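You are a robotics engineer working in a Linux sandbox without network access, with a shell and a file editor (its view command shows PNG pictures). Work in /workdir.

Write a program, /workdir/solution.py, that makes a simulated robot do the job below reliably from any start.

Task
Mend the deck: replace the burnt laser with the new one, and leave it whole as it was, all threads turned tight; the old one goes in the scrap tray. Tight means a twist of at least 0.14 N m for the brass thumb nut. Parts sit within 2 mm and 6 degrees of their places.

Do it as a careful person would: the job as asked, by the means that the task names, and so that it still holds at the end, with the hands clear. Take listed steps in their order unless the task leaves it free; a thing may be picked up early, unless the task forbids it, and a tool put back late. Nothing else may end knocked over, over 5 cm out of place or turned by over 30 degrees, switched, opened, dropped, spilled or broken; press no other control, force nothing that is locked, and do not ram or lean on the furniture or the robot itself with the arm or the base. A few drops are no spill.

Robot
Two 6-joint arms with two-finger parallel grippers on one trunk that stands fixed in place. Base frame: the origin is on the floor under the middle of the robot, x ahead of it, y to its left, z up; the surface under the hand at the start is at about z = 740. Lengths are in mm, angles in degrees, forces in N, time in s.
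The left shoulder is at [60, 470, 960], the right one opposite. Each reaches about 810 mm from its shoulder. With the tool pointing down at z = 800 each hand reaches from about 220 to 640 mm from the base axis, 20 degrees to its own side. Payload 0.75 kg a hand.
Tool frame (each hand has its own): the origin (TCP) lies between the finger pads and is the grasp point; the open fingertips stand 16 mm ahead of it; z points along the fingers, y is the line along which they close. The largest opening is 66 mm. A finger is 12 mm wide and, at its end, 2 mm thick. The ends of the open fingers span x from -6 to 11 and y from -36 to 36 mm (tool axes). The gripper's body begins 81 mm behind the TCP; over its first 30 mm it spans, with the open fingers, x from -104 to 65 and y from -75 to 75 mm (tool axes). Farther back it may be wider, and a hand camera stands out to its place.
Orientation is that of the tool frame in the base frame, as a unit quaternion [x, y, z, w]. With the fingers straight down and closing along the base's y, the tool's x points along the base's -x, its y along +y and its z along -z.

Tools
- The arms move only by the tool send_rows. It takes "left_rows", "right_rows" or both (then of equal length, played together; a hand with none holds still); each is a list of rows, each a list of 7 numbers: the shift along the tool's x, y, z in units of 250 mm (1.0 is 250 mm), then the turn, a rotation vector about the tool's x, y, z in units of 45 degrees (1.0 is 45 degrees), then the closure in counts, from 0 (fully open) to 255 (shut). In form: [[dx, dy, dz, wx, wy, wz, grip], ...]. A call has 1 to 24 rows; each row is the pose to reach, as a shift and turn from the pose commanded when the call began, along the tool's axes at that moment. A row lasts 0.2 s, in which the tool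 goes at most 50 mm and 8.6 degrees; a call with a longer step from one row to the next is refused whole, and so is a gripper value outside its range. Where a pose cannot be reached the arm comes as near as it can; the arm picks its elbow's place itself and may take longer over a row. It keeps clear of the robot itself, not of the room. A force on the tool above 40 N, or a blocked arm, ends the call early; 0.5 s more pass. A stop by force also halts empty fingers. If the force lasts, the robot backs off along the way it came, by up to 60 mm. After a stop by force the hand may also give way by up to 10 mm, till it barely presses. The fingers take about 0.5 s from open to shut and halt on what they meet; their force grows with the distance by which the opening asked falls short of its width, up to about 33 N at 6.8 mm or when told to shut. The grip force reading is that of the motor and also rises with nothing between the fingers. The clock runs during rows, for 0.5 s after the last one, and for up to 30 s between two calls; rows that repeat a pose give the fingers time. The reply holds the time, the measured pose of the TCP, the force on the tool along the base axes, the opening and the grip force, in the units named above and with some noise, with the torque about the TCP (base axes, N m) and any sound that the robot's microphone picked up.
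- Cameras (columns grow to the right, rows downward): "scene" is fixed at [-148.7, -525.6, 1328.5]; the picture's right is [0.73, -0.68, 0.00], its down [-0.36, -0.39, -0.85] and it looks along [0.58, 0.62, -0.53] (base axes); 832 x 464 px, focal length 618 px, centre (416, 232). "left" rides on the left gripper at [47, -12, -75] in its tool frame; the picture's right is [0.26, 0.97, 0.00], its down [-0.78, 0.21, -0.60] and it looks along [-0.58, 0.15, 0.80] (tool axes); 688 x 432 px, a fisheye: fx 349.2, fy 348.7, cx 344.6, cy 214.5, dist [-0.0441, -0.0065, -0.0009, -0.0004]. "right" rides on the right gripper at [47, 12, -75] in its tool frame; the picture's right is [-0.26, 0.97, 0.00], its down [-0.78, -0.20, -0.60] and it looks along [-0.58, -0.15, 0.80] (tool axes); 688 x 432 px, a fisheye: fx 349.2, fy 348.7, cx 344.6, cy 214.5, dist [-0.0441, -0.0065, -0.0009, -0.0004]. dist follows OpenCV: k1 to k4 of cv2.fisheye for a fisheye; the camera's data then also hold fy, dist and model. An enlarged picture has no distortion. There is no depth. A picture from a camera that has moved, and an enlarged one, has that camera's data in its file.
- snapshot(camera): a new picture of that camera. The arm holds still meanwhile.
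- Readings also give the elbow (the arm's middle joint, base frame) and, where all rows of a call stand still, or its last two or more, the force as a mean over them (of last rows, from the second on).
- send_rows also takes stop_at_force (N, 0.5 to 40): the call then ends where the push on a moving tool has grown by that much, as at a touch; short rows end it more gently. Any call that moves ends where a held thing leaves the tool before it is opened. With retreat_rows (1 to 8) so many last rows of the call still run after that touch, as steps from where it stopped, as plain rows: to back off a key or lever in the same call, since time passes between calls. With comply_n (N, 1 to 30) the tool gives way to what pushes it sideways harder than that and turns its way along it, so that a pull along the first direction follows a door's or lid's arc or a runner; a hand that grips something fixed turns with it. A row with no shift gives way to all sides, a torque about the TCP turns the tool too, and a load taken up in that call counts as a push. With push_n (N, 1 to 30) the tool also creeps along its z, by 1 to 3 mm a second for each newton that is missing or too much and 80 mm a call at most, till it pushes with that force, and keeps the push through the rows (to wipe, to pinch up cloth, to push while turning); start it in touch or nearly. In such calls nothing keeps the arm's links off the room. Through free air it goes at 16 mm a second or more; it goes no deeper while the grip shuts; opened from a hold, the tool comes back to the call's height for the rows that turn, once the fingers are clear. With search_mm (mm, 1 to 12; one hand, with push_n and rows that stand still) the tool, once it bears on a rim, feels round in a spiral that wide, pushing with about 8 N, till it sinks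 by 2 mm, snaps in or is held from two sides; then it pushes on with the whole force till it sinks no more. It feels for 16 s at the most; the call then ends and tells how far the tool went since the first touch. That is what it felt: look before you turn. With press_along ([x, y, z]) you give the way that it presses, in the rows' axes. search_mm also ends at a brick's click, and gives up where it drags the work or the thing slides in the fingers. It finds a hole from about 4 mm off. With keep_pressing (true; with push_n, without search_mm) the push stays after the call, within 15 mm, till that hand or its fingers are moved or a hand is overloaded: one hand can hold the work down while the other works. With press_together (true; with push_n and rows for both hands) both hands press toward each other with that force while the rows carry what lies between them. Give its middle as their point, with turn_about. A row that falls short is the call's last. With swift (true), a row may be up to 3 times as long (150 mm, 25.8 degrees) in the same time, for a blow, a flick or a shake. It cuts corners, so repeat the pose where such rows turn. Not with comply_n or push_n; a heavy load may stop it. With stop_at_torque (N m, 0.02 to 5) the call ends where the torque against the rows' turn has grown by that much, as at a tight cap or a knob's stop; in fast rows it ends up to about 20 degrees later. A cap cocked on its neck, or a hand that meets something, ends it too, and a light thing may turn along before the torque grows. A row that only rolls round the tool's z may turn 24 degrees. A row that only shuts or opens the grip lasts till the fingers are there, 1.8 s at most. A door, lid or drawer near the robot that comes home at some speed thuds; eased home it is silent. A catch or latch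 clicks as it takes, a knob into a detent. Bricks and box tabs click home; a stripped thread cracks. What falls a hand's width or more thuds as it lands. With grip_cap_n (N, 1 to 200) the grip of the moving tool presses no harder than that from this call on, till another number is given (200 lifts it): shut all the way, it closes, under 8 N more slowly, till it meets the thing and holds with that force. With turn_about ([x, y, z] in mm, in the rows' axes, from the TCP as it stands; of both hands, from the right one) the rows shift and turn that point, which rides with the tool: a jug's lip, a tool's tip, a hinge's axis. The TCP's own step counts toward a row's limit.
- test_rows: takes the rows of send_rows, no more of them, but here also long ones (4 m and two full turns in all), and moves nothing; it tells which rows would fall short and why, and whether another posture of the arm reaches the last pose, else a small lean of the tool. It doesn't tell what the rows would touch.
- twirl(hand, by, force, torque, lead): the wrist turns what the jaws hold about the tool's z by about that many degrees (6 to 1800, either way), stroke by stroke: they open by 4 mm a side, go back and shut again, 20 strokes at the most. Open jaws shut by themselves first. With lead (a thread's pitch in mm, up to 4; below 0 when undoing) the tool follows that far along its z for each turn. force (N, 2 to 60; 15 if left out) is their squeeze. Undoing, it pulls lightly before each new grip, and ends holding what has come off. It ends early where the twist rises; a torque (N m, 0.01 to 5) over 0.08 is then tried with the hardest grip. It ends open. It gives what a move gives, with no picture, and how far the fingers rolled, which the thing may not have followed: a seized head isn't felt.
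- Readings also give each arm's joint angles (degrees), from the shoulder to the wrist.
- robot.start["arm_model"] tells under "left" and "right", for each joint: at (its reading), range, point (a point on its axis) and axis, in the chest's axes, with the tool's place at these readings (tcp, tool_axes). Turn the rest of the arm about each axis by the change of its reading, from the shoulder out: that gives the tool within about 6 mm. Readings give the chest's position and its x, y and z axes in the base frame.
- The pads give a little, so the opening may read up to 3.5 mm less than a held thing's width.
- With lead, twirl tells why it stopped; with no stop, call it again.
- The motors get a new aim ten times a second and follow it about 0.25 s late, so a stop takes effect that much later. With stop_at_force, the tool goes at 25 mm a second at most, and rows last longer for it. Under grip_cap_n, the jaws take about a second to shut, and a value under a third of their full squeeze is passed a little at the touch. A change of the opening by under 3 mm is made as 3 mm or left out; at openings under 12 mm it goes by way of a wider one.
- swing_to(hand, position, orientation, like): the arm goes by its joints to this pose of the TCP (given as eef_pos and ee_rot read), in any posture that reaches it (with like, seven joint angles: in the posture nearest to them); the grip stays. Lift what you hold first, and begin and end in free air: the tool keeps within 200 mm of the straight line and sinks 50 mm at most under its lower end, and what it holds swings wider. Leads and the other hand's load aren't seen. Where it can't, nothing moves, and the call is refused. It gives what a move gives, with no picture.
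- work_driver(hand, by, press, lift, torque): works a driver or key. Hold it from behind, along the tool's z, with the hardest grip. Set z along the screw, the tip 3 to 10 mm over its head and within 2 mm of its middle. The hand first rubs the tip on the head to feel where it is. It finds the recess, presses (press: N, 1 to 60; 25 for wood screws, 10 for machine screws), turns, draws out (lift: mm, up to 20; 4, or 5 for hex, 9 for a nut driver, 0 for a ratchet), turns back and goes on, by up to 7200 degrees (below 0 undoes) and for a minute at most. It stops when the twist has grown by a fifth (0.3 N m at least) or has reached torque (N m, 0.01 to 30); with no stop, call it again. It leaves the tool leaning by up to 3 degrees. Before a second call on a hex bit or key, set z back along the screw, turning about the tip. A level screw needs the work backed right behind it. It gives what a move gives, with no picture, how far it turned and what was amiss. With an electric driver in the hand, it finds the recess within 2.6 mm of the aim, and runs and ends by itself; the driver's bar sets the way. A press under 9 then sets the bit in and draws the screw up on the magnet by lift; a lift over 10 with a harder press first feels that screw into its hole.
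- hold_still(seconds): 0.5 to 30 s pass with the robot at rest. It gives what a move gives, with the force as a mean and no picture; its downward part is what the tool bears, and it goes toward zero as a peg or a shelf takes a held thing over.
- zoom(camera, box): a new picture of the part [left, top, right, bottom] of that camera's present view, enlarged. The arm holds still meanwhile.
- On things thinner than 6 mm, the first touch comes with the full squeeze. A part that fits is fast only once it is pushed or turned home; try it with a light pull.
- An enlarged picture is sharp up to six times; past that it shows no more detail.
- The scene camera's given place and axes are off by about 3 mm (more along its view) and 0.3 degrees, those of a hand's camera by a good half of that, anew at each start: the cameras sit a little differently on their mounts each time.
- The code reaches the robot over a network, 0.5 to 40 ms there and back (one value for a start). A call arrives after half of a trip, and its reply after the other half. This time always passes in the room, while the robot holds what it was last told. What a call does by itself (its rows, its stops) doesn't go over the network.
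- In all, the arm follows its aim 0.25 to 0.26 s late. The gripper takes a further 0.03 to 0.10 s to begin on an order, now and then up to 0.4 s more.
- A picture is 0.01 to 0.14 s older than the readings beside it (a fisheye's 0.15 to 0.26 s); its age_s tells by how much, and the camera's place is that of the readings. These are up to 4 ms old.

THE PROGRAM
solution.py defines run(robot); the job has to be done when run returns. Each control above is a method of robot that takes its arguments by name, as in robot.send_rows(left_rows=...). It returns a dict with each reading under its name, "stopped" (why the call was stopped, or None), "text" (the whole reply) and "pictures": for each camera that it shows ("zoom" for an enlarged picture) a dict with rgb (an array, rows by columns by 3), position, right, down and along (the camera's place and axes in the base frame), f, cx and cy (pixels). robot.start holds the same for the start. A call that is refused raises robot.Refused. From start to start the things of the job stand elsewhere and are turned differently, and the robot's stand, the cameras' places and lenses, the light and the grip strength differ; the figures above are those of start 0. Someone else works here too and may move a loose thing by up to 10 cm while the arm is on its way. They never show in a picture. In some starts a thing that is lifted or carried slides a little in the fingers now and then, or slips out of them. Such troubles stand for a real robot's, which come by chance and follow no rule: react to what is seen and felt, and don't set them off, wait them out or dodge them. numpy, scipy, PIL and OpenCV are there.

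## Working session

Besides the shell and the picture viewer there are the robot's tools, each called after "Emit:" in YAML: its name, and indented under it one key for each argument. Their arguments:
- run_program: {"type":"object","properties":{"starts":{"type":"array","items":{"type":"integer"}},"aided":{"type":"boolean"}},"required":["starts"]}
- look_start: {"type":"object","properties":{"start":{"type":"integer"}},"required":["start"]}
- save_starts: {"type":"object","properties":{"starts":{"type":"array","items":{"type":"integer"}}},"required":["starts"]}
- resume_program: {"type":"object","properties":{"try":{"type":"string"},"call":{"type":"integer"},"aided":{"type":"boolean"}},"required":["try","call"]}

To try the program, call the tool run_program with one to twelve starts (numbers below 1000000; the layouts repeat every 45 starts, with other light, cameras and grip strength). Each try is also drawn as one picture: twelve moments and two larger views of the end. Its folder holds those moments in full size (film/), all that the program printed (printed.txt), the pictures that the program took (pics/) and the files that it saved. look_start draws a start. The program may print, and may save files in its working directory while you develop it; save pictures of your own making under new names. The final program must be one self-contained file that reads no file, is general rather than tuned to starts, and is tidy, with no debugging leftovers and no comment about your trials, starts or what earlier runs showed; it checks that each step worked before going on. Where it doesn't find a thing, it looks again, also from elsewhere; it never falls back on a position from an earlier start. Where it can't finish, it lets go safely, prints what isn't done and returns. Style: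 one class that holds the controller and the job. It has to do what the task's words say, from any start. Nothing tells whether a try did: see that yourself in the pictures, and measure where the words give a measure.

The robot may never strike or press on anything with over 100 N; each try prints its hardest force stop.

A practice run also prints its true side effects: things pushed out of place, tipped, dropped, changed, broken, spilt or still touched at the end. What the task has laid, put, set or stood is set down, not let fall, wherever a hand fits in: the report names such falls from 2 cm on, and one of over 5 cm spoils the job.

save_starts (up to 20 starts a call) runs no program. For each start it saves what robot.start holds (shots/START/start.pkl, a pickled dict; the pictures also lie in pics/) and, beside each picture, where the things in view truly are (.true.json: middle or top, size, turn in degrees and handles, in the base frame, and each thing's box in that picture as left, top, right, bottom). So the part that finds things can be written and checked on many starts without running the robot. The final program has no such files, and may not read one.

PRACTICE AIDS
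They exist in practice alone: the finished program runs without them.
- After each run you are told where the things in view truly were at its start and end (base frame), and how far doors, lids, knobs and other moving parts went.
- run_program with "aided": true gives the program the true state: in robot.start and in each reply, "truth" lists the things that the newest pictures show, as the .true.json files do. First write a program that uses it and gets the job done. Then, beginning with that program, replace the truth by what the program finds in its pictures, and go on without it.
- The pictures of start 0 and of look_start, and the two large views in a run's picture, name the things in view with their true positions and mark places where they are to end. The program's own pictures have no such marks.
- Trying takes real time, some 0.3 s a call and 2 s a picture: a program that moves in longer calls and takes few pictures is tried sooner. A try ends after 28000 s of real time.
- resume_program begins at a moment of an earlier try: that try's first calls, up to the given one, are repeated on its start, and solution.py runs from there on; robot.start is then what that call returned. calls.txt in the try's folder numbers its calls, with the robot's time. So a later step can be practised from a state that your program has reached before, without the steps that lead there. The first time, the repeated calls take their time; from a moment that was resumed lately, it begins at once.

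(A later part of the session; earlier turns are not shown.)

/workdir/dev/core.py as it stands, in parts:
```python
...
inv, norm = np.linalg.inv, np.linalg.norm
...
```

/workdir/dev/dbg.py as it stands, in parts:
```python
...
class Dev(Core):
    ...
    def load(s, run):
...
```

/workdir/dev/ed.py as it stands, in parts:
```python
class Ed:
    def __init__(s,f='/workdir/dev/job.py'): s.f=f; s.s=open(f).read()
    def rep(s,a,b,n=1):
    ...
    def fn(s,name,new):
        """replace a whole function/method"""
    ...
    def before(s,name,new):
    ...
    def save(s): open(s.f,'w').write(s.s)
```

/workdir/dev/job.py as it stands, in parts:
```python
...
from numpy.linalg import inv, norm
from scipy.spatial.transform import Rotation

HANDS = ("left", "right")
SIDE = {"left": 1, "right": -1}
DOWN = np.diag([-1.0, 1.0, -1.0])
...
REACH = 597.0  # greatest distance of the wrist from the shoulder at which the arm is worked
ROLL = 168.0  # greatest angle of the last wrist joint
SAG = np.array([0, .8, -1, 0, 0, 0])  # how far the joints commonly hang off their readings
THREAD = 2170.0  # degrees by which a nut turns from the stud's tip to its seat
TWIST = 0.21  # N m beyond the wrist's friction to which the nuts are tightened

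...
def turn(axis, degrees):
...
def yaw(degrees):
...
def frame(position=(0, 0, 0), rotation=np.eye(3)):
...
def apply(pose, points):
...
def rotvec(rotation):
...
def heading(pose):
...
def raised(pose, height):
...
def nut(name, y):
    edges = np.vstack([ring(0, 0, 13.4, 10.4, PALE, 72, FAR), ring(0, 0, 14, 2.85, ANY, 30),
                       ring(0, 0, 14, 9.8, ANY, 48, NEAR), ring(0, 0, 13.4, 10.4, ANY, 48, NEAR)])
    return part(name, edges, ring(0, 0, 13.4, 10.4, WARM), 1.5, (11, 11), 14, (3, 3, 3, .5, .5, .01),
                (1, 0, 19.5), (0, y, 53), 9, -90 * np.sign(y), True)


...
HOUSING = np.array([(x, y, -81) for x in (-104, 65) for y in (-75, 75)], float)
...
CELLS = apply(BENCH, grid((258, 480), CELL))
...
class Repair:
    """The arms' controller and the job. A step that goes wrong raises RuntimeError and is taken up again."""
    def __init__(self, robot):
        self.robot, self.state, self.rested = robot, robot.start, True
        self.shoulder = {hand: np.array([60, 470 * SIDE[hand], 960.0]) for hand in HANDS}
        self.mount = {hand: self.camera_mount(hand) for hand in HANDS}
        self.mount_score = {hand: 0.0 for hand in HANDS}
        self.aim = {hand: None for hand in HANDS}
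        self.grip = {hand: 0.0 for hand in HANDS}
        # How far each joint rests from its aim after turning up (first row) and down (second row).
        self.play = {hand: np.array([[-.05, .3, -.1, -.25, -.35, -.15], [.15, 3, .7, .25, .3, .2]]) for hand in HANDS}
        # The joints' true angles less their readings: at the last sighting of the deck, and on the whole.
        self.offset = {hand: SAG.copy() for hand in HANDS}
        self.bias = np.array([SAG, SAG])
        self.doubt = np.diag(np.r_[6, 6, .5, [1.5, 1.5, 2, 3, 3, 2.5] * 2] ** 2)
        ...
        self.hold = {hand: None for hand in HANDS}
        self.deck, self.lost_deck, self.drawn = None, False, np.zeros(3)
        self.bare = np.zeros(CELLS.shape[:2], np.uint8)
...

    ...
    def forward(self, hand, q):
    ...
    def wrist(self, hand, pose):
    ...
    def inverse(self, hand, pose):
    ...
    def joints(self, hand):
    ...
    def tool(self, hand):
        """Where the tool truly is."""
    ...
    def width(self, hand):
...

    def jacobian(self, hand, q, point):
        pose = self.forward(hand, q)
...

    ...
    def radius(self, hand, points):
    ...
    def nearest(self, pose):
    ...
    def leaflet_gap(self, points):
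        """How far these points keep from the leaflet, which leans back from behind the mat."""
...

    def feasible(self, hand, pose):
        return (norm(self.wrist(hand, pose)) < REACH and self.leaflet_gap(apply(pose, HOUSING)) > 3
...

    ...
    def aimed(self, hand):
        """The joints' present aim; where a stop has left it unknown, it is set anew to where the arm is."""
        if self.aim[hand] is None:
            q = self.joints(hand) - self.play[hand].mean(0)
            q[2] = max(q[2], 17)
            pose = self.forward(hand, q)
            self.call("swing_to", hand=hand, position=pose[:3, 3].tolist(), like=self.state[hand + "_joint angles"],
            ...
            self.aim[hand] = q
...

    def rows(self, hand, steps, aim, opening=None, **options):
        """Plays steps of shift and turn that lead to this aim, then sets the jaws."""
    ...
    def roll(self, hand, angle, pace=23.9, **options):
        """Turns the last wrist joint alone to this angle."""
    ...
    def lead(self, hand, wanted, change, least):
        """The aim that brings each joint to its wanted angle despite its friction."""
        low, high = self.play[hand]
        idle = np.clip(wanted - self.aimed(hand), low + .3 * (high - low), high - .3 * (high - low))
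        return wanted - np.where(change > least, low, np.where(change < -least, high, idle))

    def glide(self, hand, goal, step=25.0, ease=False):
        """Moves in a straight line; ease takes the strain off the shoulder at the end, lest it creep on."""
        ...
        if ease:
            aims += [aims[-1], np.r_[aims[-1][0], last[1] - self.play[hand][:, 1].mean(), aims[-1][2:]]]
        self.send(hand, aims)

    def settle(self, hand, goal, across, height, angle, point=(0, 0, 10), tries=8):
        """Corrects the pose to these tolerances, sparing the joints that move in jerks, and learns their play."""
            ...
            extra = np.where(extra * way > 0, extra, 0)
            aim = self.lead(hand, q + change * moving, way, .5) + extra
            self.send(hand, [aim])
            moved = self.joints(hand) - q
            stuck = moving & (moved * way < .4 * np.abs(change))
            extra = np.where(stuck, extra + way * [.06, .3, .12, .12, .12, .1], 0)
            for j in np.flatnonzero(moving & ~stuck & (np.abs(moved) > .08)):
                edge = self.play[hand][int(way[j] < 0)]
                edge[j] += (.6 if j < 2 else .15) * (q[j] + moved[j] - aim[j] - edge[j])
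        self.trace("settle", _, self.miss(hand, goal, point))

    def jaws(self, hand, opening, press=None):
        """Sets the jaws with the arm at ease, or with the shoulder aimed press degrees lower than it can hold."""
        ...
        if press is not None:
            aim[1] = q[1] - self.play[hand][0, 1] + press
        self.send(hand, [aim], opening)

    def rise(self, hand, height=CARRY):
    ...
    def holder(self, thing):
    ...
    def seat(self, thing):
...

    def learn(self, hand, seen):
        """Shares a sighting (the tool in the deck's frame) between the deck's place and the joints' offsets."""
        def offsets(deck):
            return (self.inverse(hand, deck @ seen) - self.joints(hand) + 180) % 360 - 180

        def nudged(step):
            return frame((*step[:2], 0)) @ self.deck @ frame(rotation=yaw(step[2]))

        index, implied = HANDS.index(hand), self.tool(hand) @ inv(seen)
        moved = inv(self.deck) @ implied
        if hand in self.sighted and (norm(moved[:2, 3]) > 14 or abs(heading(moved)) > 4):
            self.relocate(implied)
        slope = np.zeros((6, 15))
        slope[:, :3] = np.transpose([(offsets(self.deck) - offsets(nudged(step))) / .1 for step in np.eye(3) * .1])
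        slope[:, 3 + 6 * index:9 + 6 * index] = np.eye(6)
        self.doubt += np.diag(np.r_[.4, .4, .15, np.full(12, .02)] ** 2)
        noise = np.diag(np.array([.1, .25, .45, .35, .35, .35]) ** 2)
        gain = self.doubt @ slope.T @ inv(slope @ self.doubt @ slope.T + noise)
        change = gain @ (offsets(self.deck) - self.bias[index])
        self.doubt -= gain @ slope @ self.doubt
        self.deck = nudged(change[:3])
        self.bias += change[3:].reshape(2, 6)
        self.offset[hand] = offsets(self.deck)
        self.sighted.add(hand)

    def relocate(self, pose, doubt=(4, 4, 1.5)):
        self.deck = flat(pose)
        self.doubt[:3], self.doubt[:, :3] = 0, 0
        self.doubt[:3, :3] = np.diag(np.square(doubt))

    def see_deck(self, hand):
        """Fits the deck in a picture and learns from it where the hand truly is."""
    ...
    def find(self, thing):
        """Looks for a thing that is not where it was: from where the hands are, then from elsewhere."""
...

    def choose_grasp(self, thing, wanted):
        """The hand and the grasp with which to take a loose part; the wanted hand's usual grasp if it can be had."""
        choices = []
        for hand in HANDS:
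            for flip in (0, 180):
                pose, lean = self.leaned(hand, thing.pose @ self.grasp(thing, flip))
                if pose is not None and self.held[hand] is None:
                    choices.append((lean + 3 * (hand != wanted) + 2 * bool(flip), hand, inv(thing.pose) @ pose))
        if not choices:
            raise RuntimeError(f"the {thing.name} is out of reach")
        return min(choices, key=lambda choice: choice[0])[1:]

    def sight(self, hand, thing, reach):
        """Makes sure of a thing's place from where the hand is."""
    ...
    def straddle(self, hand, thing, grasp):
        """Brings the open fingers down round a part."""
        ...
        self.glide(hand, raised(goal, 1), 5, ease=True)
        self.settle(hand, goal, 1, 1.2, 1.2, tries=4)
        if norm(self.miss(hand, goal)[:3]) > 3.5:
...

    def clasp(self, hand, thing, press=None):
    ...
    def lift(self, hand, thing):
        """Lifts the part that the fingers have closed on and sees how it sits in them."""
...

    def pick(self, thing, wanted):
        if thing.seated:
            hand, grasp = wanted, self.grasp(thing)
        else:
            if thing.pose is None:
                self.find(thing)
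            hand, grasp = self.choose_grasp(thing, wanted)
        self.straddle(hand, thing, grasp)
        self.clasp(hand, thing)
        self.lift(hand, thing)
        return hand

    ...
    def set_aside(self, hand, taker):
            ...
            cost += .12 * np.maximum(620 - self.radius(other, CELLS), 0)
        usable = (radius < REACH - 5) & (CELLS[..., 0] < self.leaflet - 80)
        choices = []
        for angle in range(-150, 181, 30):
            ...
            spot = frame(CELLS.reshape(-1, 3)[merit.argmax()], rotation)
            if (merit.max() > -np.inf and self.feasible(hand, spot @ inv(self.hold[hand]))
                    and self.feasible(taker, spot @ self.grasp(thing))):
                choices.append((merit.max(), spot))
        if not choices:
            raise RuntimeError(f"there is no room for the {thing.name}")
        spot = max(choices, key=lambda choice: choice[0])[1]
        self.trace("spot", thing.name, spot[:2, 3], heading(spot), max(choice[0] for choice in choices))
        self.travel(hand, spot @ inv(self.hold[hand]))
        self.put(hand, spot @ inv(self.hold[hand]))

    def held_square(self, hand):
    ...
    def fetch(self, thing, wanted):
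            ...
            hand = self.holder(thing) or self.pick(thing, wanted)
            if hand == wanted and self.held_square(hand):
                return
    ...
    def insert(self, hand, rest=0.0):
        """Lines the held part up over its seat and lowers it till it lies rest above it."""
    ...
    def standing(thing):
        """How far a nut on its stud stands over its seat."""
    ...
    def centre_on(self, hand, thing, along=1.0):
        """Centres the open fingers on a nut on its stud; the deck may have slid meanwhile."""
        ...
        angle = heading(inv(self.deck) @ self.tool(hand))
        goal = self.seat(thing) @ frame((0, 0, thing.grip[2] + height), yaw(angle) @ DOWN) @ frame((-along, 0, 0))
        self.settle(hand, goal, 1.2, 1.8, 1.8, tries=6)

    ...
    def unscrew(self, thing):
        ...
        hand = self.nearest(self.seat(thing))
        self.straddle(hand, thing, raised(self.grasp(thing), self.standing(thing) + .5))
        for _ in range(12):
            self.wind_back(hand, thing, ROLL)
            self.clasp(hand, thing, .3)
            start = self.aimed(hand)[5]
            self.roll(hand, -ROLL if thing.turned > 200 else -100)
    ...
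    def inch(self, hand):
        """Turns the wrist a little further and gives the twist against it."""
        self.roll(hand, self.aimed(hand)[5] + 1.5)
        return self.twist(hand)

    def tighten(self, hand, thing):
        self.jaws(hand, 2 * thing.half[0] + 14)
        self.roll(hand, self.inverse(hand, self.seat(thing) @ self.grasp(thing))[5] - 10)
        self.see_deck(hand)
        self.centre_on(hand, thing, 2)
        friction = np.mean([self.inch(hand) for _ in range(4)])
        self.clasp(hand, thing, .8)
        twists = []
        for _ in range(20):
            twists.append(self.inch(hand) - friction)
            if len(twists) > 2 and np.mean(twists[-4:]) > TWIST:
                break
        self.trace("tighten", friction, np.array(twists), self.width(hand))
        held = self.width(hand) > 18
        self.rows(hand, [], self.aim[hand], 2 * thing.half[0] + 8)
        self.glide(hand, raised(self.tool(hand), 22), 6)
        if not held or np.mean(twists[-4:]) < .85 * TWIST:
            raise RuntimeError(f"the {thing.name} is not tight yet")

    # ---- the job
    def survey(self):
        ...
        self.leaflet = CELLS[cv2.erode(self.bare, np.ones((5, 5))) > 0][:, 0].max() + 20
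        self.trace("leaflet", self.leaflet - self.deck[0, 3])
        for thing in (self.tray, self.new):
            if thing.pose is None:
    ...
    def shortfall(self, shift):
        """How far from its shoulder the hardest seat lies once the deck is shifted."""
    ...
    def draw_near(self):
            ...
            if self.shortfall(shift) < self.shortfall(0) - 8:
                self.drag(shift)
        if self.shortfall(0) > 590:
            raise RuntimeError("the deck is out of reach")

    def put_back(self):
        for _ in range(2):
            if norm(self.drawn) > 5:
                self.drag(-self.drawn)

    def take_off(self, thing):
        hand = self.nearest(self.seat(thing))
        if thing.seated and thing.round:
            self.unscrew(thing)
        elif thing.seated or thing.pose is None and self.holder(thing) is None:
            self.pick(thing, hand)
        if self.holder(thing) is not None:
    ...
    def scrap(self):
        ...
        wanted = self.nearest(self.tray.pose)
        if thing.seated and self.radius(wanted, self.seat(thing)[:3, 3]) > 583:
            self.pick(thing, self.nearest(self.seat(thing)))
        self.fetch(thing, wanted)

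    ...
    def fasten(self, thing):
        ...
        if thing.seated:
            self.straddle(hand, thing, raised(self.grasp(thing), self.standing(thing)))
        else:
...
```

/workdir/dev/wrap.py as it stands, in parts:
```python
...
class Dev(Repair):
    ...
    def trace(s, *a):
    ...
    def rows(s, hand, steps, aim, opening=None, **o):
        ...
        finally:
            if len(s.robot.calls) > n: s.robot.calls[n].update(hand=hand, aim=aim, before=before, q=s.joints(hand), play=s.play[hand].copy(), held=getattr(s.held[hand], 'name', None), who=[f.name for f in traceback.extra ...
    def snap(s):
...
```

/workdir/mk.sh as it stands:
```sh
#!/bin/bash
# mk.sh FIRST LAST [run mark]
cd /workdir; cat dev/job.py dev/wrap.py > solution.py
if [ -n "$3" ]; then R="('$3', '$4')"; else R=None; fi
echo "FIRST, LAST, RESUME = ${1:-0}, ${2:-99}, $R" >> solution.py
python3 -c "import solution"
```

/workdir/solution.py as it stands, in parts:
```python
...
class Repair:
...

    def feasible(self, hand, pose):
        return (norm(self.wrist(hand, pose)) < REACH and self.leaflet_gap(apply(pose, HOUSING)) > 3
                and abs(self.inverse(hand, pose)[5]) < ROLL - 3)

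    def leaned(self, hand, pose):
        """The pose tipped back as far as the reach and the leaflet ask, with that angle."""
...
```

```bash
cd /workdir && cp dev/job.py dev/job_v2.py && cat > /tmp/e2.py <<'EOF'
import sys; sys.path.insert(0,'/workdir/dev')
from ed import Ed
e=Ed()
e.rep('from scipy.spatial.transform import Rotation','from scipy.linalg import block_diag\nfrom scipy.spatial.transform import Rotation')
e.rep("TWIST = 0.21  # N m beyond the wrist's friction to which the nuts are tightened",
      "TWIST = 0.28  # N m beyond the wrist's friction to which the nuts are tightened\nTIGHT = 0.21  # N m that are taken as proof of a tight nut")
# play
e.rep('''        # How far each joint rests from its aim after turning up (first row) and down (second row).
        self.play = {hand: np.array([[-.05, .3, -.1, -.25, -.35, -.15], [.15, 3, .7, .25, .3, .2]]) for hand in HANDS}
''','''        self.slack = {hand: np.array([[-.05, .3, -.1, -.25, -.35, -.2], [.15, 2.7, .7, .25, .3, .2]]) for hand in HANDS}
''')
e.before('jacobian','''
    def play(self, hand, q):
        """How far each joint rests from its aim after turning up (first row) and down (second row)."""
        play = self.slack[hand].copy()
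        play[:, 1] += (norm(self.wrist(hand, self.forward(hand, q))[:2]) - 500) * np.array([.0015, .0042])
        return play
''')
e.rep('''            q = self.joints(hand) - self.play[hand].mean(0)
''','''            q = self.joints(hand)
            q -= self.play(hand, q).mean(0)
''')
e.rep('low, high = self.play[hand]\n','low, high = self.play(hand, wanted)\n')
e.rep('last[1] - self.play[hand][:, 1].mean()','last[1] - self.play(hand, last)[:, 1].mean()')
e.rep('aim[1] = q[1] - self.play[hand][0, 1] + press','aim[1] = q[1] - self.play(hand, q)[0, 1] + press')
e.rep('''            aim = self.lead(hand, q + change * moving, way, .5) + extra
''','''            aim = self.lead(hand, q + change * moving, way, .5) + extra - way * [0, .12, 0, 0, 0, 0]
''')
e.rep('extra + way * [.06, .3, .12, .12, .12, .1]','extra + way * [.06, .2, .12, .12, .12, .1]')
e.rep('''                edge = self.play[hand][int(way[j] < 0)]
                edge[j] += (.6 if j < 2 else .15) * (q[j] + moved[j] - aim[j] - edge[j])
''','''                edge = int(way[j] < 0), j
                self.slack[hand][edge] += (.4 if j < 2 else .15) * (q[j] + moved[j] - aim[j] - self.play(hand, q)[edge])
''')
e.rep('self.settle(hand, goal, 1, 1.2, 1.2, tries=4)','self.settle(hand, goal, 1.1, 1.5, 1.3, tries=6)')
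e.rep('self.settle(hand, goal, 1.2, 1.8, 1.8, tries=6)','self.settle(hand, goal, 1.2, 1.8, 1.8)')
# lean
e.fn('feasible','''
    def feasible(self, hand, pose, reach=REACH):
        return (norm(self.wrist(hand, pose)) < reach and self.leaflet_gap(apply(pose, HOUSING)) > 3
                and abs(self.inverse(hand, pose)[5]) < ROLL - 3)
''')
e.fn('leaned','''
    def leaned(self, hand, pose, reach=REACH):
        """The pose tipped as far as the reach and the leaflet ask, best about the line of closing; and a cost."""
        x, y = (pose[:2, 3] - self.shoulder[hand][:2]) / self.radius(hand, pose[:3, 3])
        choices = [(weight * abs(lean), axis, lean)
                   for weight, axis in ((1, pose[:3, 1]), (3, (y, -x, 0))) for lean in range(-24, 25, 2)]
        for cost, axis, lean in sorted(choices, key=lambda choice: choice[0]):
            tipped = frame(apply(pose, (0, 0, 10)), turn(axis, lean) @ pose[:3, :3]) @ frame((0, 0, -10 - abs(lean) / 12))
            if self.feasible(hand, tipped, reach):
                return tipped, cost
        return (None, np.inf) if reach >= REACH else self.leaned(hand, pose, reach + 8)
''')
e.rep("ROLL = 168.0","EASY = 565.0  # the distance up to which it works smoothly\nROLL = 168.0")
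e.fn('learn','''
    def learn(self, hand, seen):
        """Shares a sighting (the tool in the deck's frame) between the deck's place and the joints' offsets."""
        def changed(step):
            """Step: the deck's shift and turn, the change of both arms' bias, and this arm's passing offsets."""
            deck = frame((*step[:2], 0)) @ self.deck @ frame(rotation=yaw(step[2]))
            return deck, (self.bias + step[3:15].reshape(2, 6))[HANDS.index(hand)] + step[15:]

        def error(step):
            deck, offset = changed(step)
            gap = inv(deck @ seen) @ self.forward(hand, q + offset)
            return np.r_[gap[:3, 3], rotvec(gap[:3, :3])]

        q, implied = self.joints(hand), self.tool(hand) @ inv(seen)
        moved = inv(self.deck) @ implied
        if hand in self.sighted and (norm(moved[:2, 3]) > 14 or abs(heading(moved)) > 4):
            self.relocate(implied)
        doubt = block_diag(self.doubt + np.diag(np.r_[.4, .4, .15, np.full(12, .02)] ** 2),
                           np.diag(np.square([.1, .25, .45, .35, .35, .35])))
        step = np.zeros(21)
        for _ in range(3):
            rest = error(step)
            slope = np.transpose([error(step + nudge) - rest for nudge in np.eye(21) * .01]) / .01
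            gain = doubt @ slope.T @ inv(slope @ doubt @ slope.T)
            step = gain @ (slope @ step - rest)
        self.doubt = (doubt - gain @ slope @ doubt)[:15, :15]
        self.deck, self.offset[hand] = changed(step)
        self.bias += step[3:15].reshape(2, 6)
        self.sighted.add(hand)
''')
e.fn('choose_grasp','''
    def choose_grasp(self, thing, wanted):
        """The hand and the grasp with which to take a part; the wanted hand's usual grasp if it can be had."""
        choices, place, exact = [], self.place(thing), thing is not self.burnt
        for hand in HANDS:
            for flip in (0, 180):
                pose, cost = self.leaned(hand, place @ self.grasp(thing, flip), REACH if exact else EASY)
                if pose is not None and self.held[hand] is None:
                    choices.append((cost + (3 if exact else 30) * (hand != wanted) + flip / 90, hand, inv(place) @ pose))
        if not choices:
            raise RuntimeError(f"the {thing.name} is out of reach")
        return min(choices, key=lambda choice: choice[0])[1:]
''')
e.fn('pick','''
    def pick(self, thing, wanted):
        if self.place(thing) is None:
            self.find(thing)
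        hand, grasp = self.choose_grasp(thing, wanted)
        self.straddle(hand, thing, grasp)
        self.clasp(hand, thing)
        self.lift(hand, thing)
        return hand
''')
e.rep('''        usable = (radius < REACH - 5) & (CELLS[..., 0] < self.leaflet - 80)
''','''        usable = (self.radius(hand, CELLS) < REACH - 5) & (radius < REACH + 60) & (CELLS[..., 0] < self.leaflet - 80)
''')
e.rep('''            if (merit.max() > -np.inf and self.feasible(hand, spot @ inv(self.hold[hand]))
                    and self.feasible(taker, spot @ self.grasp(thing))):
                choices.append((merit.max(), spot))
        if not choices:
''','''            if self.feasible(hand, spot @ inv(self.hold[hand])):
                choices.append((merit.max() - self.leaned(taker, spot @ self.grasp(thing))[1], spot))
        merit, spot = max(choices, key=lambda choice: choice[0], default=(-np.inf, None))
        if merit == -np.inf:
''')
e.rep('''        spot = max(choices, key=lambda choice: choice[0])[1]
        self.trace("spot", thing.name, spot[:2, 3], heading(spot), max(choice[0] for choice in choices))
''','''        self.trace("spot", thing.name, spot[:2, 3], heading(spot), merit)
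''')
e.rep("if hand == wanted and self.held_square(hand):","if hand == wanted and (thing is self.burnt or self.held_square(hand)):")
e.rep('''        if thing.seated and self.radius(wanted, self.seat(thing)[:3, 3]) > 583:
            self.pick(thing, self.nearest(self.seat(thing)))
''','')
e.rep('''        elif thing.seated or thing.pose is None and self.holder(thing) is None:
''','''        elif thing.seated or self.place(thing) is None:
''')
# nuts
e.rep("(1, 0, 19.5), (0, y, 53)","(1, 0, 20), (0, y, 53)")
e.rep("frame((0, 0, thing.grip[2] + height), yaw(angle) @ DOWN)","frame((0, 0, thing.grip[2] + height + 1), yaw(angle) @ DOWN)")
e.rep("raised(self.grasp(thing), self.standing(thing) + .5))","raised(self.grasp(thing), self.standing(thing) + 1))")
e.rep("raised(self.grasp(thing), self.standing(thing)))","raised(self.grasp(thing), self.standing(thing) + 1))")
e.rep('''            self.clasp(hand, thing, .3)
            start = self.aimed(hand)[5]''','''            self.clasp(hand, thing, 0 if thing.turned < 400 else None)
            start = self.aimed(hand)[5]''')
e.rep('''            self.clasp(hand, thing, .3)
            start = self.joints(hand)[5]''','''            self.clasp(hand, thing, .3 if thing.turned < 800 else None)
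            start = self.joints(hand)[5]''')
e.rep("self.roll(hand, self.aimed(hand)[5] + 1.5)","self.roll(hand, self.aimed(hand)[5] + 2.5)")
e.fn('tighten','''
    def tighten(self, hand, thing):
        """Turns a seated nut on by small steps while the twist is measured, with no load on the fingertips."""
        self.jaws(hand, 2 * thing.half[0] + 14)
        self.roll(hand, self.inverse(hand, self.seat(thing) @ self.grasp(thing))[5] - 30)
        self.see_deck(hand)
        self.centre_on(hand, thing, 2)
        friction = np.clip(np.mean([self.inch(hand) for _ in range(4)]), .01, .05)
        self.clasp(hand, thing)
        twists, reached = [0, 0], 0
        while len(twists) < 30 and reached < TWIST:
            twists.append(self.inch(hand) - friction)
            reached = max(reached, np.mean(twists[-3:]) * (self.width(hand) > 18))
        self.trace("tighten", friction, reached, np.array(twists[2:]), self.width(hand), self.state[hand + "_ft_force"][2])
        self.rows(hand, [], self.aim[hand], 2 * thing.half[0] + 8)
        self.glide(hand, raised(self.tool(hand), 22), 6)
        if reached < TIGHT:
            raise RuntimeError(f"the {thing.name} is not tight yet")
''')
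# drag
e.rep("self.deck, self.lost_deck, self.drawn = None, False, np.zeros(3)","self.deck, self.home, self.lost_deck = None, None, False")
e.fn('drag','''
    def drag(self, target):
        """Slides the deck on the mat by its bridge."""
        def strain(hand, pose):
            return self.radius(hand, pose[:3, 3])

        hand = min(HANDS, key=lambda hand: max(strain(hand, self.deck), strain(hand, target)))
        farthest = max(self.deck, target, key=partial(strain, hand)) @ frame(self.bridge.seat)
        pose = self.leaned(hand, farthest @ frame((0, 12 * SIDE[hand], 0)) @ self.grasp(self.bridge), EASY)[0]
        if pose is None:
            raise RuntimeError("the deck is out of reach")
        self.straddle(hand, self.bridge, inv(farthest) @ pose)
        self.clasp(hand, self.bridge)
        held = inv(self.tool(hand)) @ self.deck
        try:
            self.glide(hand, target @ inv(held), 4, ease=True)
            self.jaws(hand, 2 * self.bridge.half[0] + 10)
        finally:
            self.relocate(self.tool(hand) @ held)
        self.rise(hand)
        self.see_deck(hand)
''')
e.rep("                self.drag(shift)\n        if self.shortfall(0) > 590:","                self.drag(frame(shift) @ self.deck)\n        if self.shortfall(0) > 590:")
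e.fn('put_back','''
    def put_back(self):
        for tolerance in (12, 20):
            if norm((self.home - self.deck)[:3, 3]) > tolerance or abs(heading(inv(self.home) @ self.deck)) > 6:
                self.drag(self.home)
        if norm((self.home - self.deck)[:3, 3]) > 25:
            raise RuntimeError("the deck is not back in its place")
''')
e.rep('''        self.trace("leaflet", self.leaflet - self.deck[0, 3])
''','''        self.home = self.deck
        self.trace("leaflet", self.leaflet - self.deck[0, 3])
''')
e.save()
w=Ed('/workdir/dev/wrap.py')
w.rep("play=s.play[hand].copy()","play=s.slack[hand].copy()")
w.save()
EOF
python3 /tmp/e2.py && ./mk.sh && python3 - <<'EOF'
import sys,pickle,numpy as np
sys.path.insert(0,'/workdir')
import solution as S
class R: start=pickle.load(open('/workdir/shots/0/start.pkl','rb'))
d=S.Repair(R); d.trace=print
for (x,y) in [(365,-140),(365,-90),(365,-40),(365,10),(415,-90),(415,-40),(415,10),(415,60),(465,-140),(465,-90),(465,-40),(465,60),(515,-90)]:
    d.deck=S.frame((x,y,748)); d.leaflet=x+122
    out=[]
    for h in S.HANDS:
        p,c=d.leaned(h,d.deck@S.frame(d.bridge.seat)@S.frame((0,12*S.SIDE[h],0))@d.grasp(d.bridge),S.EASY); out.append((c, p is not None and round(np.linalg.norm(d.wrist(h,p)))))
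    h,g=d.choose_grasp(d.burnt,'left'); p=d.place(d.burnt)@g
    print(x,y,round(d.shortfall(0)),out,h,round(np.degrees(np.arccos(-g[2,2]))),round(np.linalg.norm(d.wrist(h,p))))
EOF
```

```text
365 -140 503 [(72, 582), (0, 446)] right 0 434
365 -90 544 [(20, 562), (0, 484)] right 0 471
365 -40 535 [(6, 564), (0, 523)] left 16 565
365 10 552 [(0, 540), (0, 564)] left 4 559
415 -90 573 [(72, 564), (0, 517)] right 0 505
415 -40 565 [(16, 563), (0, 554)] right 0 541
415 10 581 [(2, 564), (10, 564)] left 14 559
415 60 581 [(0, 532), (24, 563)] left 0 561
465 -140 569 [(inf, False), (0, 520)] right 0 510
465 -90 605 [(72, 593), (0, 552)] right 0 541
465 -40 598 [(66, 560), (10, 561)] right 6 560
465 60 613 [(2, 562), (72, 576)] left 12 562
515 -90 640 [(inf, False), (12, 563)] right 8 562
```

```bash
cd /workdir && cat > /tmp/e3.py <<'EOF'
import sys; sys.path.insert(0,'/workdir/dev')
from ed import Ed
e=Ed()
e.fn('feasible','''
    def feasible(self, hand, pose):
        return (norm(self.wrist(hand, pose)) < REACH and self.leaflet_gap(apply(pose, HOUSING)) > 3
                and abs(self.inverse(hand, pose)[5]) < ROLL - 3)
''')
e.fn('leaned','''
    def leaned(self, hand, pose, easy=REACH):
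        """The pose tipped as far as the reach and the leaflet ask, best about the line of closing; and a cost."""
        x, y = (pose[:2, 3] - self.shoulder[hand][:2]) / self.radius(hand, pose[:3, 3])
        choices = [(None, np.inf)]
        for weight, axis in ((1, pose[:3, 1]), (3, (y, -x, 0))):
            for lean in range(-24, 25, 2):
                tipped = frame(apply(pose, (0, 0, 10)), turn(axis, lean) @ pose[:3, :3]) @ frame((0, 0, -10 - abs(lean) / 12))
                if self.feasible(hand, tipped):
                    choices.append((tipped, weight * abs(lean) + .7 * max(norm(self.wrist(hand, tipped)) - easy, 0)))
        return min(choices, key=lambda choice: choice[1])
''')
e.rep("(3 if exact else 30)","(3 if exact else 38)")
e.save()
EOF
python3 /tmp/e3.py && ./mk.sh && python3 - <<'EOF'
import sys,pickle,numpy as np,time
sys.path.insert(0,'/workdir')
import solution as S
class R: start=pickle.load(open('/workdir/shots/0/start.pkl','rb'))
d=S.Repair(R); d.trace=print
for (x,y) in [(365,-140),(365,-90),(365,-40),(365,10),(415,-90),(415,-40),(415,10),(415,60),(465,-140),(465,-90),(465,-40),(465,60),(515,-90)]:
    d.deck=S.frame((x,y,748)); d.leaflet=x+122
    out=[]; t=time.time()
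    for h in S.HANDS:
        p,c=d.leaned(h,d.deck@S.frame(d.bridge.seat)@S.frame((0,12*S.SIDE[h],0))@d.grasp(d.bridge),S.EASY); out.append((round(min(c,999)), p is not None and round(np.linalg.norm(d.wrist(h,p)))))
    h,g=d.choose_grasp(d.burnt,'left'); p=d.place(d.burnt)@g
    print(x,y,round(d.shortfall(0)),out,h,round(np.degrees(np.arccos(-g[2,2]))),round(np.linalg.norm(d.wrist(h,p))),round(time.time()-t,2))
EOF
```

```text
365 -140 503 [(43, 593), (0, 446)] right 0 434 0.01
365 -90 544 [(20, 562), (0, 484)] left 24 583 0.01
365 -40 535 [(6, 564), (0, 523)] left 16 565 0.02
365 10 552 [(0, 540), (0, 564)] left 2 566 0.02
415 -90 573 [(34, 580), (0, 517)] right 0 505 0.01
415 -40 565 [(16, 563), (0, 554)] left 24 571 0.01
415 10 581 [(2, 564), (10, 564)] left 12 565 0.01
415 60 581 [(0, 532), (24, 563)] left 0 561 0.01
465 -140 569 [(999, False), (0, 520)] right 0 510 0.01
465 -90 605 [(91, 593), (0, 552)] right 0 541 0.01
465 -40 598 [(31, 575), (9, 566)] right 4 565 0.01
465 60 613 [(1, 567), (46, 596)] left 10 567 0.01
515 -90 640 [(999, False), (12, 567)] right 6 566 0.01
```

Emit:
run_program:
  starts: [62,67,68,69,70,71,72,73]
  aided: true

```text
start 62: the program ran to its end; ended at 792 s after 636 calls; force stops 0; side effects: none; picture: runs/034_start62/film.png
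truly, at the start (base frame, mm): new laser middle [463.0, -290.0, 756.0], turned 44.0 degrees; clamp bridge middle [465.0, -40.0, 798.0], turned -90.0 degrees; laser clip middle [465.0, -76.0, 782.0], turned -90.0 degrees; brass thumb nut middle [465.0, 30.0, 808.0], turned -90.0 degrees; brass thumb nut middle [465.0, -110.0, 808.0], turned -90.0 degrees; burnt laser middle [465.0, -66.0, 776.0], turned -90.0 degrees; scrap tray top [480.0, 175.0, 752.0], turned -90.0 degrees; scrap tray middle [480.0, 175.0, 759.0], turned -90.0 degrees; blue job tray middle [425.0, -40.0, 767.0], turned -90.0 degrees; drive deck chassis middle [465.0, -40.0, 779.0], turned -90.0 degrees; leaflet middle [682.0, 8.0, 873.0], turned -90.0 degrees
truly, at the end (base frame, mm): new laser middle [463.0, -66.0, 776.0], turned -90.0 degrees; clamp bridge middle [462.0, -40.0, 798.0], turned -90.0 degrees; laser clip middle [463.0, -76.0, 782.0], turned -90.0 degrees; brass thumb nut middle [462.0, 30.0, 808.0], turned -7.0 degrees; brass thumb nut middle [464.0, -110.0, 808.0], turned -14.0 degrees; burnt laser middle [479.0, 174.0, 760.0], turned 145.0 degrees; scrap tray top [480.0, 175.0, 752.0], turned -90.0 degrees; scrap tray middle [480.0, 175.0, 759.0], turned -90.0 degrees; white parts box inner wall middle [372.0, -750.0, 741.0], turned to 0.0 degrees (shut 90.0, open 0.0); white parts box wall top middle [372.0, -775.0, 741.0], turned to -0.0 degrees (shut 90.0, open 0.0); blue job tray middle [425.0, -40.0, 767.0], turned -90.0 degrees
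truly, parts that move: white parts box inner wall turns from 90 (shut) to 0 (open) degrees: 0 at the start, 0 to 0 on the way, 0 at the end; white parts box wall top turns from 90 (shut) to 0 (open) degrees: -0 at the start, -0 to -0 on the way, -0 at the end
The deck is mended.

start 67: the program ran to its end; ended at 688 s after 397 calls; force stops 0; side effects: drive chassis was pushed out of place; picture: runs/034_start67/film.png
truly, at the start (base frame, mm): new laser middle [514.0, -268.0, 756.0], turned -85.0 degrees; clamp bridge middle [515.0, -90.0, 798.0], turned -90.0 degrees; laser clip middle [515.0, -126.0, 782.0], turned -90.0 degrees; brass thumb nut middle [515.0, -20.0, 808.0], turned -90.0 degrees; brass thumb nut middle [515.0, -160.0, 808.0], turned -90.0 degrees; burnt laser middle [515.0, -116.0, 776.0], turned -90.0 degrees; scrap tray top [530.0, 125.0, 752.0], turned -90.0 degrees; scrap tray middle [530.0, 125.0, 759.0], turned -90.0 degrees; blue job tray middle [475.0, -90.0, 767.0], turned -90.0 degrees; drive deck chassis middle [515.0, -90.0, 779.0], turned -90.0 degrees; leaflet middle [730.0, -90.0, 873.0], turned -90.0 degrees
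truly, at the end (base frame, mm): new laser middle [514.0, -268.0, 756.0], turned -85.0 degrees; clamp bridge middle [457.0, -333.0, 755.0], turned -179.0 degrees; laser clip middle [353.0, -195.0, 754.0], turned -178.0 degrees; brass thumb nut middle [400.0, -265.0, 754.0], turned 16.0 degrees; brass thumb nut middle [455.0, -267.0, 754.0], turned 10.0 degrees; burnt laser middle [454.0, -172.0, 786.0], turned -99.0 degrees; scrap tray top [530.0, 125.0, 751.0], turned -90.0 degrees; drive deck chassis middle [455.0, -148.0, 779.0], turned -89.0 degrees; blue job tray middle [475.0, -90.0, 767.0], turned -90.0 degrees; scrap tray middle [530.0, 125.0, 758.0], turned -90.0 degrees
truly, parts that move: white parts box inner wall turns from 90 (shut) to 0 (open) degrees: 0 at the start, 0 to 0 on the way, 0 at the end; white parts box wall top turns from 90 (shut) to 0 (open) degrees: -0 at the start, -0 to -0 on the way, -0 at the end
315 s: the burnt laser slipped from the right hand
316 s: stopped (right hand): the held thing left the tool; the commanded pose is now the measured one
409 s: the burnt laser is not to be seen
499 s: the burnt laser is not to be seen
590 s: the burnt laser is not to be seen
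680 s: the burnt laser is not to be seen
Not done: put the burnt laser in the scrap tray; fit the new laser; fit the clip; fit the bridge; fasten the right nut; fasten the left nut; push the deck back

start 68: the program ran to its end; ended at 760 s after 607 calls; force stops 0; side effects: none; picture: runs/034_start68/film.png
truly, at the start (base frame, mm): new laser middle [410.0, -320.0, 756.0], turned 123.0 degrees; clamp bridge middle [365.0, -90.0, 798.0], turned -90.0 degrees; laser clip middle [365.0, -126.0, 782.0], turned -90.0 degrees; brass thumb nut middle [365.0, -20.0, 808.0], turned -90.0 degrees; brass thumb nut middle [365.0, -160.0, 808.0], turned -90.0 degrees; burnt laser middle [365.0, -116.0, 776.0], turned -90.0 degrees; scrap tray top [388.0, 73.0, 752.0], turned -80.0 degrees; scrap tray middle [388.0, 73.0, 759.0], turned -80.0 degrees; drive deck chassis middle [365.0, -90.0, 779.0], turned -90.0 degrees; blue job tray middle [325.0, -90.0, 767.0], turned -90.0 degrees; leaflet middle [585.0, -77.0, 873.0], turned -90.0 degrees
truly, at the end (base frame, mm): new laser middle [366.0, -115.0, 776.0], turned -90.0 degrees; clamp bridge middle [365.0, -89.0, 798.0], turned -90.0 degrees; laser clip middle [366.0, -125.0, 782.0], turned -90.0 degrees; brass thumb nut middle [365.0, -19.0, 808.0], turned -5.0 degrees; brass thumb nut middle [366.0, -159.0, 808.0], turned -21.0 degrees; burnt laser middle [387.0, 73.0, 760.0], turned 130.0 degrees; scrap tray top [388.0, 73.0, 752.0], turned -80.0 degrees; drive deck chassis middle [366.0, -89.0, 779.0], turned -90.0 degrees; blue job tray middle [325.0, -90.0, 767.0], turned -90.0 degrees; scrap tray middle [388.0, 73.0, 759.0], turned -80.0 degrees; leaflet middle [585.0, -77.0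, 873.0], turned -90.0 degrees
The deck is mended.

start 69: the program ran to its end; ended at 764 s after 637 calls; force stops 0; side effects: none; picture: runs/034_start69/film.png
truly, at the start (base frame, mm): new laser middle [408.0, -196.0, 760.0], turned -179.0 degrees; clamp bridge middle [365.0, 10.0, 798.0], turned -90.0 degrees; laser clip middle [365.0, -26.0, 782.0], turned -90.0 degrees; brass thumb nut middle [365.0, 80.0, 808.0], turned -90.0 degrees; brass thumb nut middle [365.0, -60.0, 808.0], turned -90.0 degrees; burnt laser middle [365.0, -16.0, 776.0], turned -90.0 degrees; scrap tray top [380.0, 225.0, 752.0], turned -90.0 degrees; scrap tray middle [380.0, 225.0, 759.0], turned -90.0 degrees; drive deck chassis middle [365.0, 10.0, 779.0], turned -90.0 degrees; blue job tray middle [325.0, 10.0, 767.0], turned -90.0 degrees; leaflet middle [580.0, 10.0, 873.0], turned -90.0 degrees
truly, at the end (base frame, mm): new laser middle [361.0, -16.0, 776.0], turned -91.0 degrees; clamp bridge middle [361.0, 11.0, 798.0], turned -91.0 degrees; laser clip middle [361.0, -26.0, 782.0], turned -91.0 degrees; brass thumb nut middle [362.0, 80.0, 808.0], turned -22.0 degrees; brass thumb nut middle [360.0, -60.0, 808.0], turned -13.0 degrees; burnt laser middle [379.0, 226.0, 760.0], turned 143.0 degrees; scrap tray top [380.0, 225.0, 752.0], turned -90.0 degrees; scrap tray middle [380.0, 225.0, 759.0], turned -90.0 degrees; white parts box inner wall middle [272.0, -700.0, 741.0], turned to 0.0 degrees (shut 90.0, open 0.0); white parts box wall top middle [272.0, -725.0, 741.0], turned to -0.0 degrees (shut 90.0, open 0.0); white parts box left front ear middle [381.0, -748.0, 741.0], turned to -0.0 degrees (shut 90.0, open 0.0); white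 parts box front wall middle [272.0, -751.0, 741.0], turned to -0.0 degrees (shut 90.0, open 0.0)
truly, parts that move: white parts box inner wall turns from 90 (shut) to 0 (open) degrees: 0 at the start, 0 to 0 on the way, 0 at the end; white parts box wall top turns from 90 (shut) to 0 (open) degrees: -0 at the start, -0 to -0 on the way, -0 at the end; white parts box left front ear turns from 90 (shut) to 0 (open) degrees: -0 at the start, -0 to -0 on the way, -0 at the end; white parts box front wall turns from 90 (shut) to 0 (open) degrees: -0 at the start, -0 to -0 on the way, -0 at the end
The deck is mended.

start 70: the program ran to its end; ended at 767 s after 614 calls; force stops 0; side effects: none; picture: runs/034_start70/film.png
truly, at the start (base frame, mm): new laser middle [385.0, -220.0, 756.0], turned -180.0 degrees; clamp bridge middle [365.0, 10.0, 798.0], turned -90.0 degrees; laser clip middle [365.0, -26.0, 782.0], turned -90.0 degrees; brass thumb nut middle [365.0, 80.0, 808.0], turned -90.0 degrees; brass thumb nut middle [365.0, -60.0, 808.0], turned -90.0 degrees; burnt laser middle [365.0, -16.0, 776.0], turned -90.0 degrees; scrap tray top [330.0, 171.0, 752.0], turned -157.0 degrees; drive deck chassis middle [365.0, 10.0, 779.0], turned -90.0 degrees; scrap tray middle [330.0, 171.0, 759.0], turned -157.0 degrees; blue job tray middle [325.0, 10.0, 767.0], turned -90.0 degrees; leaflet middle [580.0, 10.0, 873.0], turned -90.0 degrees
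truly, at the end (base frame, mm): new laser middle [358.0, -13.0, 776.0], turned -91.0 degrees; clamp bridge middle [359.0, 13.0, 798.0], turned -91.0 degrees; laser clip middle [358.0, -23.0, 783.0], turned -91.0 degrees; brass thumb nut middle [360.0, 83.0, 808.0], turned -12.0 degrees; brass thumb nut middle [358.0, -57.0, 808.0], turned -17.0 degrees; burnt laser middle [331.0, 171.0, 760.0], turned 132.0 degrees; scrap tray top [330.0, 171.0, 752.0], turned -157.0 degrees; scrap tray middle [330.0, 171.0, 759.0], turned -157.0 degrees; white parts box inner wall middle [272.0, -700.0, 741.0], turned to 0.0 degrees (shut 90.0, open 0.0); white parts box wall top middle [272.0, -725.0, 741.0], turned to -0.0 degrees (shut 90.0, open 0.0); white parts box left front ear middle [381.0, -749.0, 741.0], turned to -0.0 degrees (shut 90.0, open 0.0); white parts box front wall middle [272.0, -751.0, 741.0], turned to -0.0 degrees (shut 90.0, open 0.0)
truly, parts that move: white parts box inner wall turns from 90 (shut) to 0 (open) degrees: 0 at the start, 0 to 0 on the way, 0 at the end; white parts box wall top turns from 90 (shut) to 0 (open) degrees: -0 at the start, -0 to -0 on the way, -0 at the end; white parts box left front ear turns from 90 (shut) to 0 (open) degrees: -0 at the start, -0 to -0 on the way, -0 at the end; white parts box front wall turns from 90 (shut) to 0 (open) degrees: -0 at the start, -0 to -0 on the way, -0 at the end
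488 s: the right nut did not enter its seat
The deck is mended.

start 71: the program ran to its end; ended at 333 s after 256 calls; force stops 0; side effects: drive chassis was pushed out of place; picture: runs/034_start71/film.png
truly, at the start (base frame, mm): new laser middle [387.0, -167.0, 756.0], turned 5.0 degrees; clamp bridge middle [465.0, -40.0, 798.0], turned -90.0 degrees; laser clip middle [465.0, -76.0, 782.0], turned -90.0 degrees; brass thumb nut middle [465.0, 30.0, 808.0], turned -90.0 degrees; brass thumb nut middle [465.0, -110.0, 808.0], turned -90.0 degrees; burnt laser middle [465.0, -66.0, 776.0], turned -90.0 degrees; scrap tray top [513.0, 113.0, 752.0], turned -167.0 degrees; scrap tray middle [513.0, 113.0, 759.0], turned -167.0 degrees; blue job tray middle [425.0, -40.0, 767.0], turned -90.0 degrees; drive deck chassis middle [465.0, -40.0, 779.0], turned -90.0 degrees; leaflet middle [680.0, -40.0, 873.0], turned -90.0 degrees
truly, at the end (base frame, mm): new laser middle [387.0, -167.0, 756.0], turned 5.0 degrees; clamp bridge middle [323.0, -233.0, 755.0], turned -89.0 degrees; laser clip middle [421.0, -224.0, 754.0], turned -89.0 degrees; brass thumb nut middle [412.0, 81.0, 755.0], turned 21.0 degrees; brass thumb nut middle [454.0, -171.0, 755.0], turned 27.0 degrees; burnt laser middle [349.0, 89.0, 756.0], turned -89.0 degrees; scrap tray top [513.0, 113.0, 751.0], turned -167.0 degrees; scrap tray middle [513.0, 113.0, 758.0], turned -167.0 degrees; white parts box inner wall middle [372.0, -750.0, 741.0], turned to 0.0 degrees (shut 90.0, open 0.0); drive deck chassis middle [412.0, -41.0, 779.0], turned -89.0 degrees; blue job tray middle [425.0, -40.0, 767.0], turned -90.0 degrees
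truly, parts that move: white parts box inner wall turns from 90 (shut) to 0 (open) degrees: 0 at the start, 0 to 0 on the way, 0 at the end; white parts box wall top turns from 90 (shut) to 0 (open) degrees: -0 at the start, -0 to -0 on the way, -0 at the end
317 s: the scrap tray is out of reach
318 s: the scrap tray is out of reach
318 s: the scrap tray is out of reach
318 s: the scrap tray is out of reach
318 s: the scrap tray is out of reach
318 s: the scrap tray is out of reach
Not done: put the burnt laser in the scrap tray; fit the new laser; fit the clip; fit the bridge; fasten the right nut; fasten the left nut; push the deck back

start 72: the program ran to its end; ended at 777 s after 654 calls; force stops 0; side effects: none; picture: runs/034_start72/film.png
truly, at the start (base frame, mm): new laser middle [379.0, -283.0, 756.0], turned 24.0 degrees; clamp bridge middle [415.0, -90.0, 798.0], turned -90.0 degrees; laser clip middle [415.0, -126.0, 782.0], turned -90.0 degrees; brass thumb nut middle [415.0, -20.0, 808.0], turned -90.0 degrees; brass thumb nut middle [415.0, -160.0, 808.0], turned -90.0 degrees; burnt laser middle [415.0, -116.0, 776.0], turned -90.0 degrees; scrap tray top [430.0, 125.0, 752.0], turned -90.0 degrees; drive deck chassis middle [415.0, -90.0, 779.0], turned -90.0 degrees; blue job tray middle [375.0, -90.0, 767.0], turned -90.0 degrees; scrap tray middle [430.0, 125.0, 759.0], turned -90.0 degrees; leaflet middle [630.0, -90.0, 873.0], turned -90.0 degrees
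truly, at the end (base frame, mm): new laser middle [412.0, -119.0, 776.0], turned -89.0 degrees; clamp bridge middle [412.0, -92.0, 798.0], turned -90.0 degrees; laser clip middle [413.0, -129.0, 782.0], turned -90.0 degrees; brass thumb nut middle [412.0, -23.0, 808.0], turned -5.0 degrees; brass thumb nut middle [413.0, -163.0, 808.0], turned -22.0 degrees; burnt laser middle [431.0, 124.0, 760.0], turned 137.0 degrees; scrap tray top [430.0, 125.0, 752.0], turned -90.0 degrees; scrap tray middle [430.0, 125.0, 759.0], turned -90.0 degrees; drive deck chassis middle [412.0, -93.0, 779.0], turned -90.0 degrees; blue job tray middle [375.0, -90.0, 767.0], turned -90.0 degrees
The deck is mended.

start 73: the program ran to its end; ended at 745 s after 414 calls; force stops 0; side effects: none; picture: runs/034_start73/film.png
truly, at the start (base frame, mm): new laser middle [424.0, -299.0, 760.0], turned -105.0 degrees; clamp bridge middle [365.0, -90.0, 798.0], turned -90.0 degrees; laser clip middle [365.0, -126.0, 782.0], turned -90.0 degrees; brass thumb nut middle [365.0, -20.0, 808.0], turned -90.0 degrees; brass thumb nut middle [365.0, -160.0, 808.0], turned -90.0 degrees; burnt laser middle [365.0, -116.0, 776.0], turned -90.0 degrees; scrap tray top [380.0, 125.0, 752.0], turned -90.0 degrees; scrap tray middle [380.0, 125.0, 759.0], turned -90.0 degrees; drive deck chassis middle [365.0, -90.0, 779.0], turned -90.0 degrees; blue job tray middle [325.0, -90.0, 767.0], turned -90.0 degrees; leaflet middle [580.0, -90.0, 873.0], turned -90.0 degrees
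truly, at the end (base frame, mm): new laser middle [424.0, -300.0, 760.0], turned -104.0 degrees; clamp bridge middle [302.0, -306.0, 756.0], turned -31.0 degrees; laser clip middle [237.0, -131.0, 755.0], turned -151.0 degrees; brass thumb nut middle [298.0, -211.0, 755.0], turned 24.0 degrees; brass thumb nut middle [356.0, -217.0, 755.0], turned 17.0 degrees; burnt laser middle [305.0, -35.0, 782.0], turned -84.0 degrees; scrap tray top [380.0, 125.0, 752.0], turned -90.0 degrees; scrap tray middle [380.0, 125.0, 759.0], turned -90.0 degrees; drive deck chassis middle [362.0, -93.0, 779.0], turned -91.0 degrees; blue job tray middle [325.0, -90.0, 767.0], turned -90.0 degrees; leaflet middle [580.0, -90.0, 873.0], turned -90.0 degrees
286 s: the burnt laser slipped from the right hand
376 s: the burnt laser is not to be seen
466 s: the burnt laser is not to be seen
555 s: the burnt laser is not to be seen
644 s: the burnt laser is not to be seen
734 s: the burnt laser is not to be seen
Not done: put the burnt laser in the scrap tray; fit the new laser; fit the clip; fit the bridge; fasten the right nut; fasten the left nut; push the deck back
```

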